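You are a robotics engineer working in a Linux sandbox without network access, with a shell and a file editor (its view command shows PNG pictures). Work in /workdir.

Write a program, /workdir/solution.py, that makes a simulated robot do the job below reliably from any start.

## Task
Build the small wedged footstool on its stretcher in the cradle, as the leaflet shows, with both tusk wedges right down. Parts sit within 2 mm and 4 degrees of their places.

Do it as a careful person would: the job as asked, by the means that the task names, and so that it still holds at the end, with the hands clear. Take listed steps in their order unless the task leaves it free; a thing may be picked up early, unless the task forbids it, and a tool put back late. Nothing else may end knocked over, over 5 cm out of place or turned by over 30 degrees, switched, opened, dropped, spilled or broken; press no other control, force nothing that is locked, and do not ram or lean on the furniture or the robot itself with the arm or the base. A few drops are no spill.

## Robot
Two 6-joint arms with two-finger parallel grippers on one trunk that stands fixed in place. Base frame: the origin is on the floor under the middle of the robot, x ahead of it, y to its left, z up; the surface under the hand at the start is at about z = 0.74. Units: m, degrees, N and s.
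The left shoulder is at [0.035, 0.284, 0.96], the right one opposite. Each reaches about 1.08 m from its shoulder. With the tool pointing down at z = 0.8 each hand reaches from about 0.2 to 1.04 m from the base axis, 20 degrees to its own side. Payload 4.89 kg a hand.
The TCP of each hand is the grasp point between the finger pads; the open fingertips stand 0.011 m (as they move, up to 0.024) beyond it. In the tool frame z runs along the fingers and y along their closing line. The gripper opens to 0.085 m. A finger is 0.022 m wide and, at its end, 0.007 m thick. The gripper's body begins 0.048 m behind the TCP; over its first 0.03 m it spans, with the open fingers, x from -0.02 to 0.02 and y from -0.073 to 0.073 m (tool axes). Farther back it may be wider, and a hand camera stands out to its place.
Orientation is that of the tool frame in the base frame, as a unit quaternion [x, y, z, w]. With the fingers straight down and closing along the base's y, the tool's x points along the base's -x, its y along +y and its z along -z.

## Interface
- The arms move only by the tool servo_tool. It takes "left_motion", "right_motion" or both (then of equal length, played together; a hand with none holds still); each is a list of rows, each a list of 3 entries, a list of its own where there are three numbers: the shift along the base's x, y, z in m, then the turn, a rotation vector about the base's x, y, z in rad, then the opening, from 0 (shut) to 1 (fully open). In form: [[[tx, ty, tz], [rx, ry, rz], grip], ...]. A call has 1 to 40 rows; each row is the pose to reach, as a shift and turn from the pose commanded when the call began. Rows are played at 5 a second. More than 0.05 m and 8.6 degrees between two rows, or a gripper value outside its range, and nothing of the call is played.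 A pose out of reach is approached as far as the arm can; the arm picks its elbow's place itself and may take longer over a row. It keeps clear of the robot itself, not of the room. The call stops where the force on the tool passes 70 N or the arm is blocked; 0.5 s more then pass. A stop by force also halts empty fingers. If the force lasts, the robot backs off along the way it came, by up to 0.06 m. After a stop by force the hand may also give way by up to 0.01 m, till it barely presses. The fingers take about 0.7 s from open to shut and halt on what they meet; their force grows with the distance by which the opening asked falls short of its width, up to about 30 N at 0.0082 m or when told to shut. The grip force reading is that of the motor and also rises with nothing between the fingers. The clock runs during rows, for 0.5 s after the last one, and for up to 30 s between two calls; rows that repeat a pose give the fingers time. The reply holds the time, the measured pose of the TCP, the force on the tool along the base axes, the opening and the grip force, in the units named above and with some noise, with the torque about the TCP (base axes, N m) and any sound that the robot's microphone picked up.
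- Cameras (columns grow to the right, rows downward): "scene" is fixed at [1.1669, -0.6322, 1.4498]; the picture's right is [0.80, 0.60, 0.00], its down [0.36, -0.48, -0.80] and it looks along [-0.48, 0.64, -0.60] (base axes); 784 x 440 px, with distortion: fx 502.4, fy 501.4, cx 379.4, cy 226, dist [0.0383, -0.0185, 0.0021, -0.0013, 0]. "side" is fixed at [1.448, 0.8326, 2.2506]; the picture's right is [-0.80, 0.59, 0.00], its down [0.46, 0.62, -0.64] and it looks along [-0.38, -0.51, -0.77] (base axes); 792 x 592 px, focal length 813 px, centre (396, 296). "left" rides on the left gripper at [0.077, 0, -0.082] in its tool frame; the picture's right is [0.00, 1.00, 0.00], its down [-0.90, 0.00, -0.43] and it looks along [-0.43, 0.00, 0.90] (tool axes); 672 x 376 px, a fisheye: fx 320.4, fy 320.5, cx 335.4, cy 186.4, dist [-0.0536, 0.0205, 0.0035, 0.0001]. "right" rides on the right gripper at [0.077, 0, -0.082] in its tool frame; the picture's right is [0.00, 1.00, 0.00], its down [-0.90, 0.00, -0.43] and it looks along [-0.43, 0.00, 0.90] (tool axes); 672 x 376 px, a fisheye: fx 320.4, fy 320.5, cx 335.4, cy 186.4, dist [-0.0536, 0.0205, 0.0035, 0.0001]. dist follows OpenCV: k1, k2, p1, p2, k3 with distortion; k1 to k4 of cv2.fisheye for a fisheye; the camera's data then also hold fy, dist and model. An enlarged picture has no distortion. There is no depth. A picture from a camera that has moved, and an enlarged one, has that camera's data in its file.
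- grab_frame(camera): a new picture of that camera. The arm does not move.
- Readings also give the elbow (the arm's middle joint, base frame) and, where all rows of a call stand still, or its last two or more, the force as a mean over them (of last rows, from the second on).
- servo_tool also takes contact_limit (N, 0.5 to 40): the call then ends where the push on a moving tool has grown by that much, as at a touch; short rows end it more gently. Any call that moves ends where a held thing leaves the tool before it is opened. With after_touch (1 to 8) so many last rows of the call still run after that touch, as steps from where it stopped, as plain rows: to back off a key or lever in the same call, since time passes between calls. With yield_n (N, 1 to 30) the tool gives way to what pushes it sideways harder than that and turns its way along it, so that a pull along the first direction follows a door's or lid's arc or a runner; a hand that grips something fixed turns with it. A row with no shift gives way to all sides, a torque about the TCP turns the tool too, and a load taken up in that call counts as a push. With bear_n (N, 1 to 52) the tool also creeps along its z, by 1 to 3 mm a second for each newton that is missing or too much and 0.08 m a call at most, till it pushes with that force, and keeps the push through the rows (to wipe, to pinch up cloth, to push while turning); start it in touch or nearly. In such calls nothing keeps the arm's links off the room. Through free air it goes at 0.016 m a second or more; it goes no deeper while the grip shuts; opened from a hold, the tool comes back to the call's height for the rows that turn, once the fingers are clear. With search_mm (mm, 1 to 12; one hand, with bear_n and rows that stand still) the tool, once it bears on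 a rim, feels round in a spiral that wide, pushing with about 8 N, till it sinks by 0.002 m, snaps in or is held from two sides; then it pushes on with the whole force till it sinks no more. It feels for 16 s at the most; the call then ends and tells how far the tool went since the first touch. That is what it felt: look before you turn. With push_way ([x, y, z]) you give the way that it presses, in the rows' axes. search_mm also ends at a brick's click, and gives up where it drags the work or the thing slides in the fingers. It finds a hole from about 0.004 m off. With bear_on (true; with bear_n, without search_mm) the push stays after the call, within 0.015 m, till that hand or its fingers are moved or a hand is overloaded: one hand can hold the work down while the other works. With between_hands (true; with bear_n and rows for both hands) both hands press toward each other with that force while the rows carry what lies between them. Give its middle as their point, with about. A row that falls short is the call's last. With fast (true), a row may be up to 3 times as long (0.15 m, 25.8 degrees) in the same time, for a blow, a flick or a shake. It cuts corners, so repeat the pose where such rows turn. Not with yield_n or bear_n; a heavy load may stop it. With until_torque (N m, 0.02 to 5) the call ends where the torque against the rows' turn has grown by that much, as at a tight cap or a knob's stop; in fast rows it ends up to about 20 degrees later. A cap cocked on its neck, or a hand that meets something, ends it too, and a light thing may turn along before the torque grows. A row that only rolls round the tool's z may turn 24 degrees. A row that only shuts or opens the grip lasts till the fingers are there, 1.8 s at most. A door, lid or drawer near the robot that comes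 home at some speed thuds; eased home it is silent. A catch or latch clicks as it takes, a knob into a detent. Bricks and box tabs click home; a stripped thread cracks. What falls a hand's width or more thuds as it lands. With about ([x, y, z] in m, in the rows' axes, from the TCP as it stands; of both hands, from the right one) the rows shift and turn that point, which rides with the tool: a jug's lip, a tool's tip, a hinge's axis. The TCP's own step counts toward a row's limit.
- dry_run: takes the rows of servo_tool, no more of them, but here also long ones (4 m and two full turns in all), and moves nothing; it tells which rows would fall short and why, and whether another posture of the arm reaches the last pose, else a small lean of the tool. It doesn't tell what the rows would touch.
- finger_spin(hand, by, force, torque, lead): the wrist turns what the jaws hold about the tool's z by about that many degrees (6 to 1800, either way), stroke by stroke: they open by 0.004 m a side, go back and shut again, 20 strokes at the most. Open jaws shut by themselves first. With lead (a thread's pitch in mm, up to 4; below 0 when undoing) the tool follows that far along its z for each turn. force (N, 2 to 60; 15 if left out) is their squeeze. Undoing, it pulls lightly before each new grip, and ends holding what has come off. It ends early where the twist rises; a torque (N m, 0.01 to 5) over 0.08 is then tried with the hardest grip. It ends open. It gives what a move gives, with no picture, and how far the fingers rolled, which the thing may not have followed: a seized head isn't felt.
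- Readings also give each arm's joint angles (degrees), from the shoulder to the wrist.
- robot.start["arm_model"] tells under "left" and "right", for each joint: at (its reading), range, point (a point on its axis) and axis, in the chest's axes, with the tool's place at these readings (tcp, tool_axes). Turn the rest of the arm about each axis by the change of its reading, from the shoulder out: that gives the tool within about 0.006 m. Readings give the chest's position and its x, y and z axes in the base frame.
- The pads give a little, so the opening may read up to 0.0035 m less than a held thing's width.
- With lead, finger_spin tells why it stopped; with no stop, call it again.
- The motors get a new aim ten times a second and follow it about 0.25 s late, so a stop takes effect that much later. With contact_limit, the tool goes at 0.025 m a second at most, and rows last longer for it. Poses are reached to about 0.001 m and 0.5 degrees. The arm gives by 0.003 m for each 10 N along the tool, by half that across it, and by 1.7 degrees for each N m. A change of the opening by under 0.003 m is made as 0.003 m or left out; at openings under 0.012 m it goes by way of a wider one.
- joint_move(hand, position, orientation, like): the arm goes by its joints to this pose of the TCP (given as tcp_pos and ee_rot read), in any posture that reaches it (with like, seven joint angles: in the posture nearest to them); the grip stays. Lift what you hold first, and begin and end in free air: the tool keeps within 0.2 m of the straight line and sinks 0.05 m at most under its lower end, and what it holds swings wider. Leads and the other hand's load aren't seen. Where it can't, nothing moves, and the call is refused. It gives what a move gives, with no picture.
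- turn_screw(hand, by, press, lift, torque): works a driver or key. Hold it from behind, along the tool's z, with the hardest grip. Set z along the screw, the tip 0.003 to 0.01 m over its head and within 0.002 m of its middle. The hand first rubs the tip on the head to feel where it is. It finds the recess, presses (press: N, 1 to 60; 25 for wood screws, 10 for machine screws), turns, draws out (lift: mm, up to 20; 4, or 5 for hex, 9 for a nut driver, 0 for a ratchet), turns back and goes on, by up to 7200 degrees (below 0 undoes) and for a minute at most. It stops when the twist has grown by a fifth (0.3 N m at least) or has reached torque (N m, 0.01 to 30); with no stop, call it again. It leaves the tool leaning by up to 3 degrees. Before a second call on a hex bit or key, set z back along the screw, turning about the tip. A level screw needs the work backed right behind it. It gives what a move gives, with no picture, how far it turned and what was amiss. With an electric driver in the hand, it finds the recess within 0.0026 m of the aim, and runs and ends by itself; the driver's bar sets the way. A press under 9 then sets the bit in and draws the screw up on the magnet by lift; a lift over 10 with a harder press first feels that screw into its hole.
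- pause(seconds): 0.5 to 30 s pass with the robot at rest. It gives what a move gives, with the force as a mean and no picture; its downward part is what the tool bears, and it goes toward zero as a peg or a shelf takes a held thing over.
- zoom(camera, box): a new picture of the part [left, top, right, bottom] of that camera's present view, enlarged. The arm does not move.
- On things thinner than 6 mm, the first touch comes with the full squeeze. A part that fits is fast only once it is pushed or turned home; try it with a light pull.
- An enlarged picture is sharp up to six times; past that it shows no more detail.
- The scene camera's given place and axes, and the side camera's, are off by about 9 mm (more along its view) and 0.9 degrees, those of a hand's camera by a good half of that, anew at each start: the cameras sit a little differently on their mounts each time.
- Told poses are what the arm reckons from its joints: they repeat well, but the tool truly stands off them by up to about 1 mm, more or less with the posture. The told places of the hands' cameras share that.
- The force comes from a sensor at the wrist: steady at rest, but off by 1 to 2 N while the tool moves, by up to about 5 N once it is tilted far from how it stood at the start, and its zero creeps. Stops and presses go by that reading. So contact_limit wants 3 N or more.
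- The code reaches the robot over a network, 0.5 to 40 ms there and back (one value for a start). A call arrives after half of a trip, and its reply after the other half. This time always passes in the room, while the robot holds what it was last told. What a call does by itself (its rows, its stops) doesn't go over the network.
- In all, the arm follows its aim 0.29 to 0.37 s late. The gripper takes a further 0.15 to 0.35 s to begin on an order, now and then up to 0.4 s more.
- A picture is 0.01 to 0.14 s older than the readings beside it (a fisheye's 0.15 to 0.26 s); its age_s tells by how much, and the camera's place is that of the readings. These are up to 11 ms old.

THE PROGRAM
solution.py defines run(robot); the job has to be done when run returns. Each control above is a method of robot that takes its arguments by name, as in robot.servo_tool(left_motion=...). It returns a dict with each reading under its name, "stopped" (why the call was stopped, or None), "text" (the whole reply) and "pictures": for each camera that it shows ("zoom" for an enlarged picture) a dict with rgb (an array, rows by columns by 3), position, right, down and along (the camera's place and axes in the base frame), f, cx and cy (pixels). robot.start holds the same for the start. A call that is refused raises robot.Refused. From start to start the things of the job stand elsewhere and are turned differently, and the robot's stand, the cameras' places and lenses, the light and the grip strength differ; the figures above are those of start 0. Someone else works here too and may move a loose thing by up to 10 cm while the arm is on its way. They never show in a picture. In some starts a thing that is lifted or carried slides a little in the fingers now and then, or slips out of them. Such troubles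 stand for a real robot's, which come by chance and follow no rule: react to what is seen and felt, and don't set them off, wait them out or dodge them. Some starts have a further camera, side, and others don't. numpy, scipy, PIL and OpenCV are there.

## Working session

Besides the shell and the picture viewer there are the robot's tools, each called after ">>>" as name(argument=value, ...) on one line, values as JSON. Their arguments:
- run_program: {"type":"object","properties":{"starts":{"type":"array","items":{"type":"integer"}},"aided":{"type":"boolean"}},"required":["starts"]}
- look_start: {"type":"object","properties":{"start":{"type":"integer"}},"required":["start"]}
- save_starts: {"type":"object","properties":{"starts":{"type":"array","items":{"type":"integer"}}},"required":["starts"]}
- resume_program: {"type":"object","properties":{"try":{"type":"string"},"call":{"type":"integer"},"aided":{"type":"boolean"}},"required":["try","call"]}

Start 0 reads:
time_s: 0.0
left_tcp_pos: [0.5236, 0.2002, 1.1111]
left_ee_rot: [0.0, 1.0, 0.0, 0.0]
left_wrist_force: [0.0, 0.0, 0.0]
left_moment: [0.0, 0.0, 0.0]
left_finger_gap: 0.0852
left_grip_force: 0.1
left_joint angles: [10.2, 0.6, 0.0, 94.0, 94.6, 90.0, 10.3]
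left_elbow: [0.0632, 0.4118, 1.3851]
right_tcp_pos: [0.5193, -0.2114, 1.1337]
right_ee_rot: [0.0, 1.0, 0.0, 0.0]
right_wrist_force: [0.0, 0.0, 0.0]
right_moment: [0.0, 0.0, 0.0]
right_finger_gap: 0.0852
right_grip_force: 0.1
right_joint angles: [9.0, -0.7, 0.0, 92.1, 91.3, 90.0, 9.1]
right_elbow: [0.0529, -0.4139, 1.385]
chest position: [-0.0, -0.0, 0.9599]
chest axes: [[1.0, 0.0, 0.0], [0.0, 1.0, 0.0], [0.0, 0.0, 1.0]]
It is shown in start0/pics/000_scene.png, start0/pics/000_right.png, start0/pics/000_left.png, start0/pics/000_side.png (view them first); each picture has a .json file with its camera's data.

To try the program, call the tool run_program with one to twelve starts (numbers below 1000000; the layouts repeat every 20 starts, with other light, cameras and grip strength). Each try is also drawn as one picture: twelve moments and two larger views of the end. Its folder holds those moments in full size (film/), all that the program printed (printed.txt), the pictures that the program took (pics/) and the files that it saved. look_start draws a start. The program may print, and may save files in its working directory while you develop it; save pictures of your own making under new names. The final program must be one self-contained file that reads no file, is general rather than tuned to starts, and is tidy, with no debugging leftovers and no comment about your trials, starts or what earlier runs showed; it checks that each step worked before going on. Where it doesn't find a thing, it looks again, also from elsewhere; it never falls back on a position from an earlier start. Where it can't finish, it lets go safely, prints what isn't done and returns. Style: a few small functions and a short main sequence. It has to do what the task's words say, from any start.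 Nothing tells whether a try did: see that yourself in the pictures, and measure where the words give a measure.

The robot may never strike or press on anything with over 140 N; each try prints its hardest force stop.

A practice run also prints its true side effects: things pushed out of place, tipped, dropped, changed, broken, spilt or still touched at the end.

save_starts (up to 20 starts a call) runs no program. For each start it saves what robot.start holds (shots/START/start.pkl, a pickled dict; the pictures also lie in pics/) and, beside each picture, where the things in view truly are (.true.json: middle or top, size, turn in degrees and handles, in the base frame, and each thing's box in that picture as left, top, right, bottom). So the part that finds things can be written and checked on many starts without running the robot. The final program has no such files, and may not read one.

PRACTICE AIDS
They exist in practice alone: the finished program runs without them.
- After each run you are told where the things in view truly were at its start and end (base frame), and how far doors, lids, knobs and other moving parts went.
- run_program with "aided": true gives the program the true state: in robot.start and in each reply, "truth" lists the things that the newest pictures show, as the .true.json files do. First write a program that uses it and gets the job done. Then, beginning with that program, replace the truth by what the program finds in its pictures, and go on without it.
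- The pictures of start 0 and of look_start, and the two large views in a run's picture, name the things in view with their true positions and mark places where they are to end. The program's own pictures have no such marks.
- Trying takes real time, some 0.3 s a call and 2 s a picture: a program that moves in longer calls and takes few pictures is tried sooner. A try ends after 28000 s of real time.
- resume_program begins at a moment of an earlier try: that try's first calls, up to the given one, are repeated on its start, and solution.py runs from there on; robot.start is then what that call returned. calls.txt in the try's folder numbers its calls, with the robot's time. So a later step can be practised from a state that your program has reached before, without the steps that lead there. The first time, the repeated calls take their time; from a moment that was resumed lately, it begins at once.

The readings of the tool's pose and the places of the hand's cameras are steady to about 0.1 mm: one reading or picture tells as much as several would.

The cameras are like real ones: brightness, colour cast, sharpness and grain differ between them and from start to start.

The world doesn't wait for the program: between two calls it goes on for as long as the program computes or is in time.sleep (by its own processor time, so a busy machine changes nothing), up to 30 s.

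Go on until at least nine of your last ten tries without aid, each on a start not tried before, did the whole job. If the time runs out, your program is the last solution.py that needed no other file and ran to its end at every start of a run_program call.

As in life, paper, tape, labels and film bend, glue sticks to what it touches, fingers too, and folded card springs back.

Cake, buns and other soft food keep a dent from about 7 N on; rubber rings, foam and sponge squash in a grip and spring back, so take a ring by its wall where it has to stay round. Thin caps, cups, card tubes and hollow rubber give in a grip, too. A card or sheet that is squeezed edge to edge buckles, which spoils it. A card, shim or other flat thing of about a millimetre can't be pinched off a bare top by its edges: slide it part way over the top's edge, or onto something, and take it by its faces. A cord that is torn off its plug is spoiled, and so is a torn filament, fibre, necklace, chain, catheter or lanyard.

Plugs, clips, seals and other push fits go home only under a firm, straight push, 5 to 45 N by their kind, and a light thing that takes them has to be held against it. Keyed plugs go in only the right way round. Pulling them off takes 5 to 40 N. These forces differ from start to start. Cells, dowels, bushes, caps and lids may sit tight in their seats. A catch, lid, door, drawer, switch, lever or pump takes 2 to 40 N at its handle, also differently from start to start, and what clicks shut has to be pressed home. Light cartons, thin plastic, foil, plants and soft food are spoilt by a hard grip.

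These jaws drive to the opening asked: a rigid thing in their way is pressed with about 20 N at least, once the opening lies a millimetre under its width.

```bash
cd /workdir; ls -laR . | head -50; cat start0/pics/*.json; nproc; free -g; python3 -c "import cv2,scipy,numpy;print(cv2.__version__,scipy.__version__,numpy.__version__)"; pip list 2>/dev/null
```

```text
.:
total 16
drwxr-xr-x  4 agent agent 4096 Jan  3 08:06 .
drwxr-xr-x 22 root  root  4096 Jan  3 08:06 ..
drwxr-xr-x  2 agent agent 4096 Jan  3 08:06 pics
drwxr-xr-x  3 agent agent 4096 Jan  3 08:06 start0

./pics:
total 8
drwxr-xr-x 2 agent agent 4096 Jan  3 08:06 .
drwxr-xr-x 4 agent agent 4096 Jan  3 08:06 ..

./start0:
total 12
drwxr-xr-x 3 agent agent 4096 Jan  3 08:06 .
drwxr-xr-x 4 agent agent 4096 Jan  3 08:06 ..
drwxr-xr-x 2 agent agent 4096 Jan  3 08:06 pics

./start0/pics:
total 2048
drwxr-xr-x 2 agent agent   4096 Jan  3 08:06 .
drwxr-xr-x 3 agent agent   4096 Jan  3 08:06 ..
-rw-r--r-- 1 agent agent    269 Jan  1  1970 000_left.json
-rw-r--r-- 1 agent agent 387828 Jan  1  1970 000_left.png
-rw-r--r-- 1 agent agent    274 Jan  1  1970 000_right.json
-rw-r--r-- 1 agent agent 342172 Jan  1  1970 000_right.png
-rw-r--r-- 1 agent agent    277 Jan  1  1970 000_scene.json
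-rw-r--r-- 1 agent agent 492853 Jan  1  1970 000_scene.png
-rw-r--r-- 1 agent agent    197 Jan  1  1970 000_side.json
-rw-r--r-- 1 agent agent 840408 Jan  1  1970 000_side.png
{"position": [0.4466, 0.2003, 1.1919], "right": [0.0006, 1.0, -0.0014], "down": [0.9029, 0.0, 0.4299], "along": [0.4299, -0.0015, -0.9029], "f": 320.4, "cx": 335.4, "cy": 186.4, "fy": 320.5, "dist": [-0.0536, 0.0205, 0.0035, 0.0001], "model": "fisheye", "age_s": 0.175}{"position": [0.4419, -0.2118, 1.2154], "right": [0.0015, 1.0, -0.0018], "down": [0.9028, -0.0006, 0.4301], "along": [0.4301, -0.0023, -0.9028], "f": 320.4, "cx": 335.4, "cy": 186.4, "fy": 320.5, "dist": [-0.0536, 0.0205, 0.0035, 0.0001], "model": "fisheye", "age_s": 0.219}{"position": [1.1669, -0.6322, 1.4498], "right": [0.7998, 0.6002, 0.0], "down": [0.3627, -0.4833, -0.7968], "along": [-0.4782, 0.6373, -0.6043], "f": 502.4, "cx": 379.4, "cy": 226.0, "fy": 501.4, "dist": [0.0383, -0.0185, 0.0021, -0.0013, 0], "model": "radial", "age_s": 0.017}{"position": [1.448, 0.8326, 2.2506], "right": [-0.8048, 0.5936, 0.0], "down": [0.4574, 0.6202, -0.6372], "along": [-0.3782, -0.5128, -0.7707], "f": 813.3, "cx": 396.0, "cy": 296.0, "age_s": 0.035}2
               total        used        free      shared  buff/cache   available
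Mem:               3           0           3           0           0           3
Swap:              0           0           0
4.12.0 1.16.1 2.3.5
```

View /workdir/start0/pics/000_scene.png

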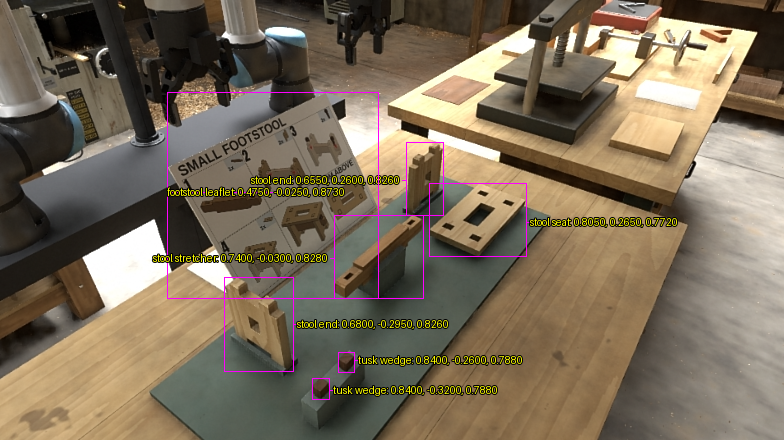

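View /workdir/start0/pics/000_right.png

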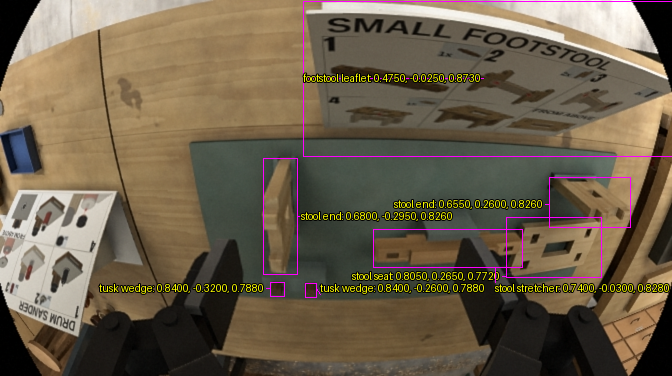

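View /workdir/start0/pics/000_left.png

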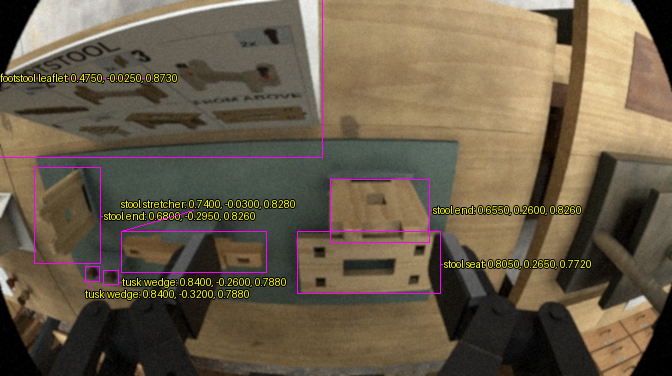

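View /workdir/start0/pics/000_side.png

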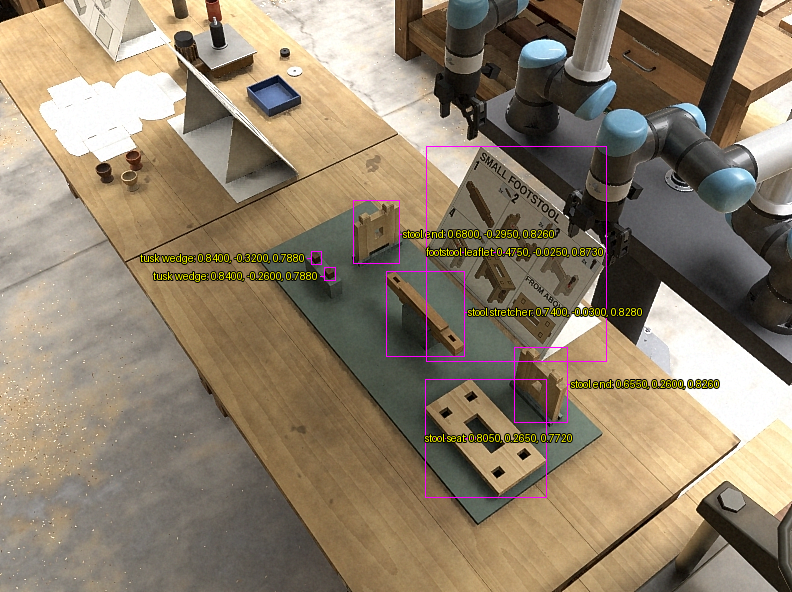

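>>> save_starts(starts=[0,1,2,3,4,5,6,7,8,9,10,11,12,13,14,15,16,17,18,19])

```text
shots/0: start.pkl, pics/000_scene.true.json, pics/000_right.true.json, pics/000_left.true.json, pics/000_side.true.json
shots/1: start.pkl, pics/000_scene.true.json, pics/000_right.true.json, pics/000_left.true.json, pics/000_side.true.json
shots/2: start.pkl, pics/000_scene.true.json, pics/000_right.true.json, pics/000_left.true.json, pics/000_side.true.json
shots/3: start.pkl, pics/000_scene.true.json, pics/000_right.true.json, pics/000_left.true.json, pics/000_side.true.json
shots/4: start.pkl, pics/000_scene.true.json, pics/000_right.true.json, pics/000_left.true.json, pics/000_side.true.json
shots/5: start.pkl, pics/000_scene.true.json, pics/000_right.true.json, pics/000_left.true.json, pics/000_side.true.json
shots/6: start.pkl, pics/000_scene.true.json, pics/000_right.true.json, pics/000_left.true.json, pics/000_side.true.json
shots/7: start.pkl, pics/000_scene.true.json, pics/000_right.true.json, pics/000_left.true.json, pics/000_side.true.json
shots/8: start.pkl, pics/000_scene.true.json, pics/000_right.true.json, pics/000_left.true.json, pics/000_side.true.json
shots/9: start.pkl, pics/000_scene.true.json, pics/000_right.true.json, pics/000_left.true.json, pics/000_side.true.json
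shots/10: start.pkl, pics/000_scene.true.json, pics/000_right.true.json, pics/000_left.true.json, pics/000_side.true.json
shots/11: start.pkl, pics/000_scene.true.json, pics/000_right.true.json, pics/000_left.true.json, pics/000_side.true.json
shots/12: start.pkl, pics/000_scene.true.json, pics/000_right.true.json, pics/000_left.true.json, pics/000_side.true.json
shots/13: start.pkl, pics/000_scene.true.json, pics/000_right.true.json, pics/000_left.true.json, pics/000_side.true.json
shots/14: start.pkl, pics/000_scene.true.json, pics/000_right.true.json, pics/000_left.true.json, pics/000_side.true.json
shots/15: start.pkl, pics/000_scene.true.json, pics/000_right.true.json, pics/000_left.true.json, pics/000_side.true.json
shots/16: start.pkl, pics/000_scene.true.json, pics/000_right.true.json, pics/000_left.true.json, pics/000_side.true.json
shots/17: start.pkl, pics/000_scene.true.json, pics/000_right.true.json, pics/000_left.true.json, pics/000_side.true.json
shots/18: start.pkl, pics/000_scene.true.json, pics/000_right.true.json, pics/000_left.true.json, pics/000_side.true.json
shots/19: start.pkl, pics/000_scene.true.json, pics/000_right.true.json, pics/000_left.true.json, pics/000_side.true.json
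```

```bash
cd /workdir; ls shots/0 shots/0/pics; cat shots/0/pics/000_scene.true.json; python3 -c "
import pickle
d=pickle.load(open('shots/0/start.pkl','rb'))
for k,v in d.items():
    if k=='pictures':
        for c,p in v.items(): print(c,{a:(b if a!='rgb' else b.shape) for a,b in p.items()})
    else: print(k,v)
"
```

```text
shots/0:
pics
start.pkl

shots/0/pics:
000_left.json
000_left.png
000_left.true.json
000_right.json
000_right.png
000_right.true.json
000_scene.json
000_scene.png
000_scene.true.json
000_side.json
000_side.png
000_side.true.json
{"time_s": 0.0, "things": [{"name": "stool end", "centre": [0.68, -0.295, 0.826], "size": [0.018, 0.12, 0.148], "yaw": 90.0, "tilt": 0, "foot_top_z": [0.752, 0.9], "box": [224, 277, 293, 371]}, {"name": "stool end", "centre": [0.655, 0.26, 0.826], "size": [0.018, 0.12, 0.148], "yaw": -180.0, "tilt": 0, "foot_top_z": [0.752, 0.9], "box": [406, 142, 443, 215]}, {"name": "tusk wedge", "centre": [0.84, -0.32, 0.788], "size": [0.019, 0.016, 0.067], "yaw": 90.0, "tilt": 0, "foot_top_z": [0.755, 0.822], "box": [312, 378, 329, 399]}, {"name": "tusk wedge", "centre": [0.84, -0.26, 0.788], "size": [0.019, 0.016, 0.067], "yaw": 90.0, "tilt": 0, "foot_top_z": [0.755, 0.822], "box": [338, 352, 354, 372]}, {"name": "stool seat", "centre": [0.805, 0.265, 0.772], "size": [0.24, 0.124, 0.016], "yaw": 90.0, "tilt": 0, "foot_top_z": [0.764, 0.78], "box": [429, 183, 526, 256]}, {"name": "footstool leaflet", "centre": [0.475, -0.025, 0.873], "size": [0.42, 0.193, 0.265], "yaw": 90.0, "tilt": 0, "foot_top_z": [0.74, 1.005], "box": [167, 92, 378, 298]}, {"name": "stool stretcher", "centre": [0.74, -0.03, 0.828], "size": [0.256, 0.024, 0.048], "yaw": 90.0, "tilt": 0, "foot_top_z": [0.804, 0.852], "box": [334, 215, 423, 298]}]}stopped None
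text time_s: 0.0
left_tcp_pos: [0.5236, 0.2002, 1.1111]
left_ee_rot: [0.0, 1.0, 0.0, 0.0]
left_wrist_force: [0.0, 0.0, 0.0]
left_moment: [0.0, 0.0, 0.0]
left_finger_gap: 0.0852
left_grip_force: 0.1
left_joint angles: [10.2, 0.6, 0.0, 94.0, 94.6, 90.0, 10.3]
left_elbow: [0.0632, 0.4118, 1.3851]
right_tcp_pos: [0.5193, -0.2114, 1.1337]
right_ee_rot: [0.0, 1.0, 0.0, 0.0]
right_wrist_force: [0.0, 0.0, 0.0]
right_moment: [0.0, 0.0, 0.0]
right_finger_gap: 0.0852
right_grip_force: 0.1
right_joint angles: [9.0, -0.7, 0.0, 92.1, 91.3, 90.0, 9.1]
right_elbow: [0.0529, -0.4139, 1.385]
chest position: [-0.0, -0.0, 0.9599]
chest axes: [[1.0, 0.0, 0.0], [0.0, 1.0, 0.0], [0.0, 0.0, 1.0]]
time_s 0.0
left_tcp_pos [0.5236, 0.2002, 1.1111]
left_ee_rot [0.0, 1.0, 0.0, 0.0]
left_wrist_force [0.0, 0.0, 0.0]
left_moment [0.0, 0.0, 0.0]
left_finger_gap 0.0852
left_grip_force 0.1
left_joint angles [10.2, 0.6, 0.0, 94.0, 94.6, 90.0, 10.3]
left_elbow [0.0632, 0.4118, 1.3851]
right_tcp_pos [0.5193, -0.2114, 1.1337]
right_ee_rot [0.0, 1.0, 0.0, 0.0]
right_wrist_force [0.0, 0.0, 0.0]
right_moment [0.0, 0.0, 0.0]
right_finger_gap 0.0852
right_grip_force 0.1
right_joint angles [9.0, -0.7, 0.0, 92.1, 91.3, 90.0, 9.1]
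right_elbow [0.0529, -0.4139, 1.385]
chest position [-0.0, -0.0, 0.9599]
chest axes [[1.0, 0.0, 0.0], [0.0, 1.0, 0.0], [0.0, 0.0, 1.0]]
scene {'position': array([ 1.1669, -0.6322,  1.4498]), 'right': array([0.7998, 0.6002, 0.    ]), 'down': array([ 0.3627, -0.4833, -0.7968]), 'along': array([-0.4782,  0.6373, -0.6043]), 'f': 502.4, 'cx': 379.4, 'cy': 226.0, 'fy': 501.4, 'dist': array([ 0.0383, -0.0185,  0.0021, -0.0013,  0.    ]), 'model': 'radial', 'age_s': 0.017, 'rgb': (440, 784, 3)}
right {'position': array([ 0.4419, -0.2118,  1.2154]), 'right': array([ 0.0015,  1.    , -0.0018]), 'down': array([ 9.028e-01, -6.000e-04,  4.301e-01]), 'along': array([ 0.4301, -0.0023, -0.9028]), 'f': 320.4, 'cx': 335.4, 'cy': 186.4, 'fy': 320.5, 'dist': array([-0.0536,  0.0205,  0.0035,  0.0001]), 'model': 'fisheye', 'age_s': 0.219, 'rgb': (376, 672, 3)}
left {'position': array([0.4466, 0.2003, 1.1919]), 'right': array([ 6.0e-04,  1.0e+00, -1.4e-03]), 'down': array([0.9029, 0.    , 0.4299]), 'along': array([ 0.4299, -0.0015, -0.9029]), 'f': 320.4, 'cx': 335.4, 'cy': 186.4, 'fy': 320.5, 'dist': array([-0.0536,  0.0205,  0.0035,  0.0001]), 'model': 'fisheye', 'age_s': 0.175, 'rgb': (376, 672, 3)}
side {'position': array([1.448 , 0.8326, 2.2506]), 'right': array([-0.8048,  0.5936,  0.    ]), 'down': array([ 0.4574,  0.6202, -0.6372]), 'along': array([-0.3782, -0.5128, -0.7707]), 'f': 813.3, 'cx': 396.0, 'cy': 296.0, 'age_s': 0.035, 'rgb': (592, 792, 3)}
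arm_model {'left': {'at': [10.23, 0.64, 0.0, 93.99, 94.62, 89.99, 10.26], 'range': [[-170.0, 170.0], [-95.0, 112.0], [0.0, 0.0], [2.0, 164.0], [-66.0, 273.0], [-170.0, 170.0], [-175.0, 175.0]], 'point': [[0.06, 0.42, 0.0], [0.0355, 0.2842, 0.0], [0.0355, 0.2842, 0.0], [0.0634, 0.4123, 0.425], [0.448, 0.3429, 0.3933], [0.4254, 0.2179, 0.3933], [0.5238, 0.2001, 0.2933]], 'axis': [[0.0, 0.0, -1.0], [0.1776, 0.9841, 0.0], [0.0, 0.0, 0.0], [0.1776, 0.9841, 0.0], [-0.1776, -0.9841, 0.0], [0.9841, -0.1776, -0.0003], [0.0003, 0.0001, 1.0]], 'slides': [False, False, False, False, False, False, False], 'tcp': [0.5237, 0.2001, 0.1512], 'tool_axes': [[-1.0, -0.0006, 0.0003], [-0.0006, 1.0, -0.0001], [-0.0003, -0.0001, -1.0]]}, 'right': {'at': [9.04, -0.74, 0.0, 92.06, 91.3, 90.01, 9.06], 'range': [[-170.0, 170.0], [-95.0, 112.0], [0.0, 0.0], [2.0, 164.0], [-66.0, 273.0], [-170.0, 170.0], [-175.0, 175.0]], 'point': [[0.06, -0.42, 0.0], [0.0383, -0.2837, 0.0], [0.0383, -0.2837, 0.0], [0.0535, -0.414, 0.425], [0.4405, -0.3524, 0.4159], [0.4206, -0.227, 0.4159], [0.5193, -0.2113, 0.3159]], 'axis': [[0.0, 0.0, 1.0], [-0.1571, 0.9876, 0.0], [0.0, 0.0, 0.0], [-0.1571, 0.9876, 0.0], [0.1571, -0.9876, 0.0], [-0.9876, -0.1571, 0.0005], [-0.0004, -0.0002, -1.0]], 'slides': [False, False, False, False, False, False, False], 'tcp': [0.5192, -0.2113, 0.1738], 'tool_axes': [[-1.0, 0.0004, 0.0004], [0.0004, 1.0, -0.0002], [-0.0004, -0.0002, -1.0]]}}
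```

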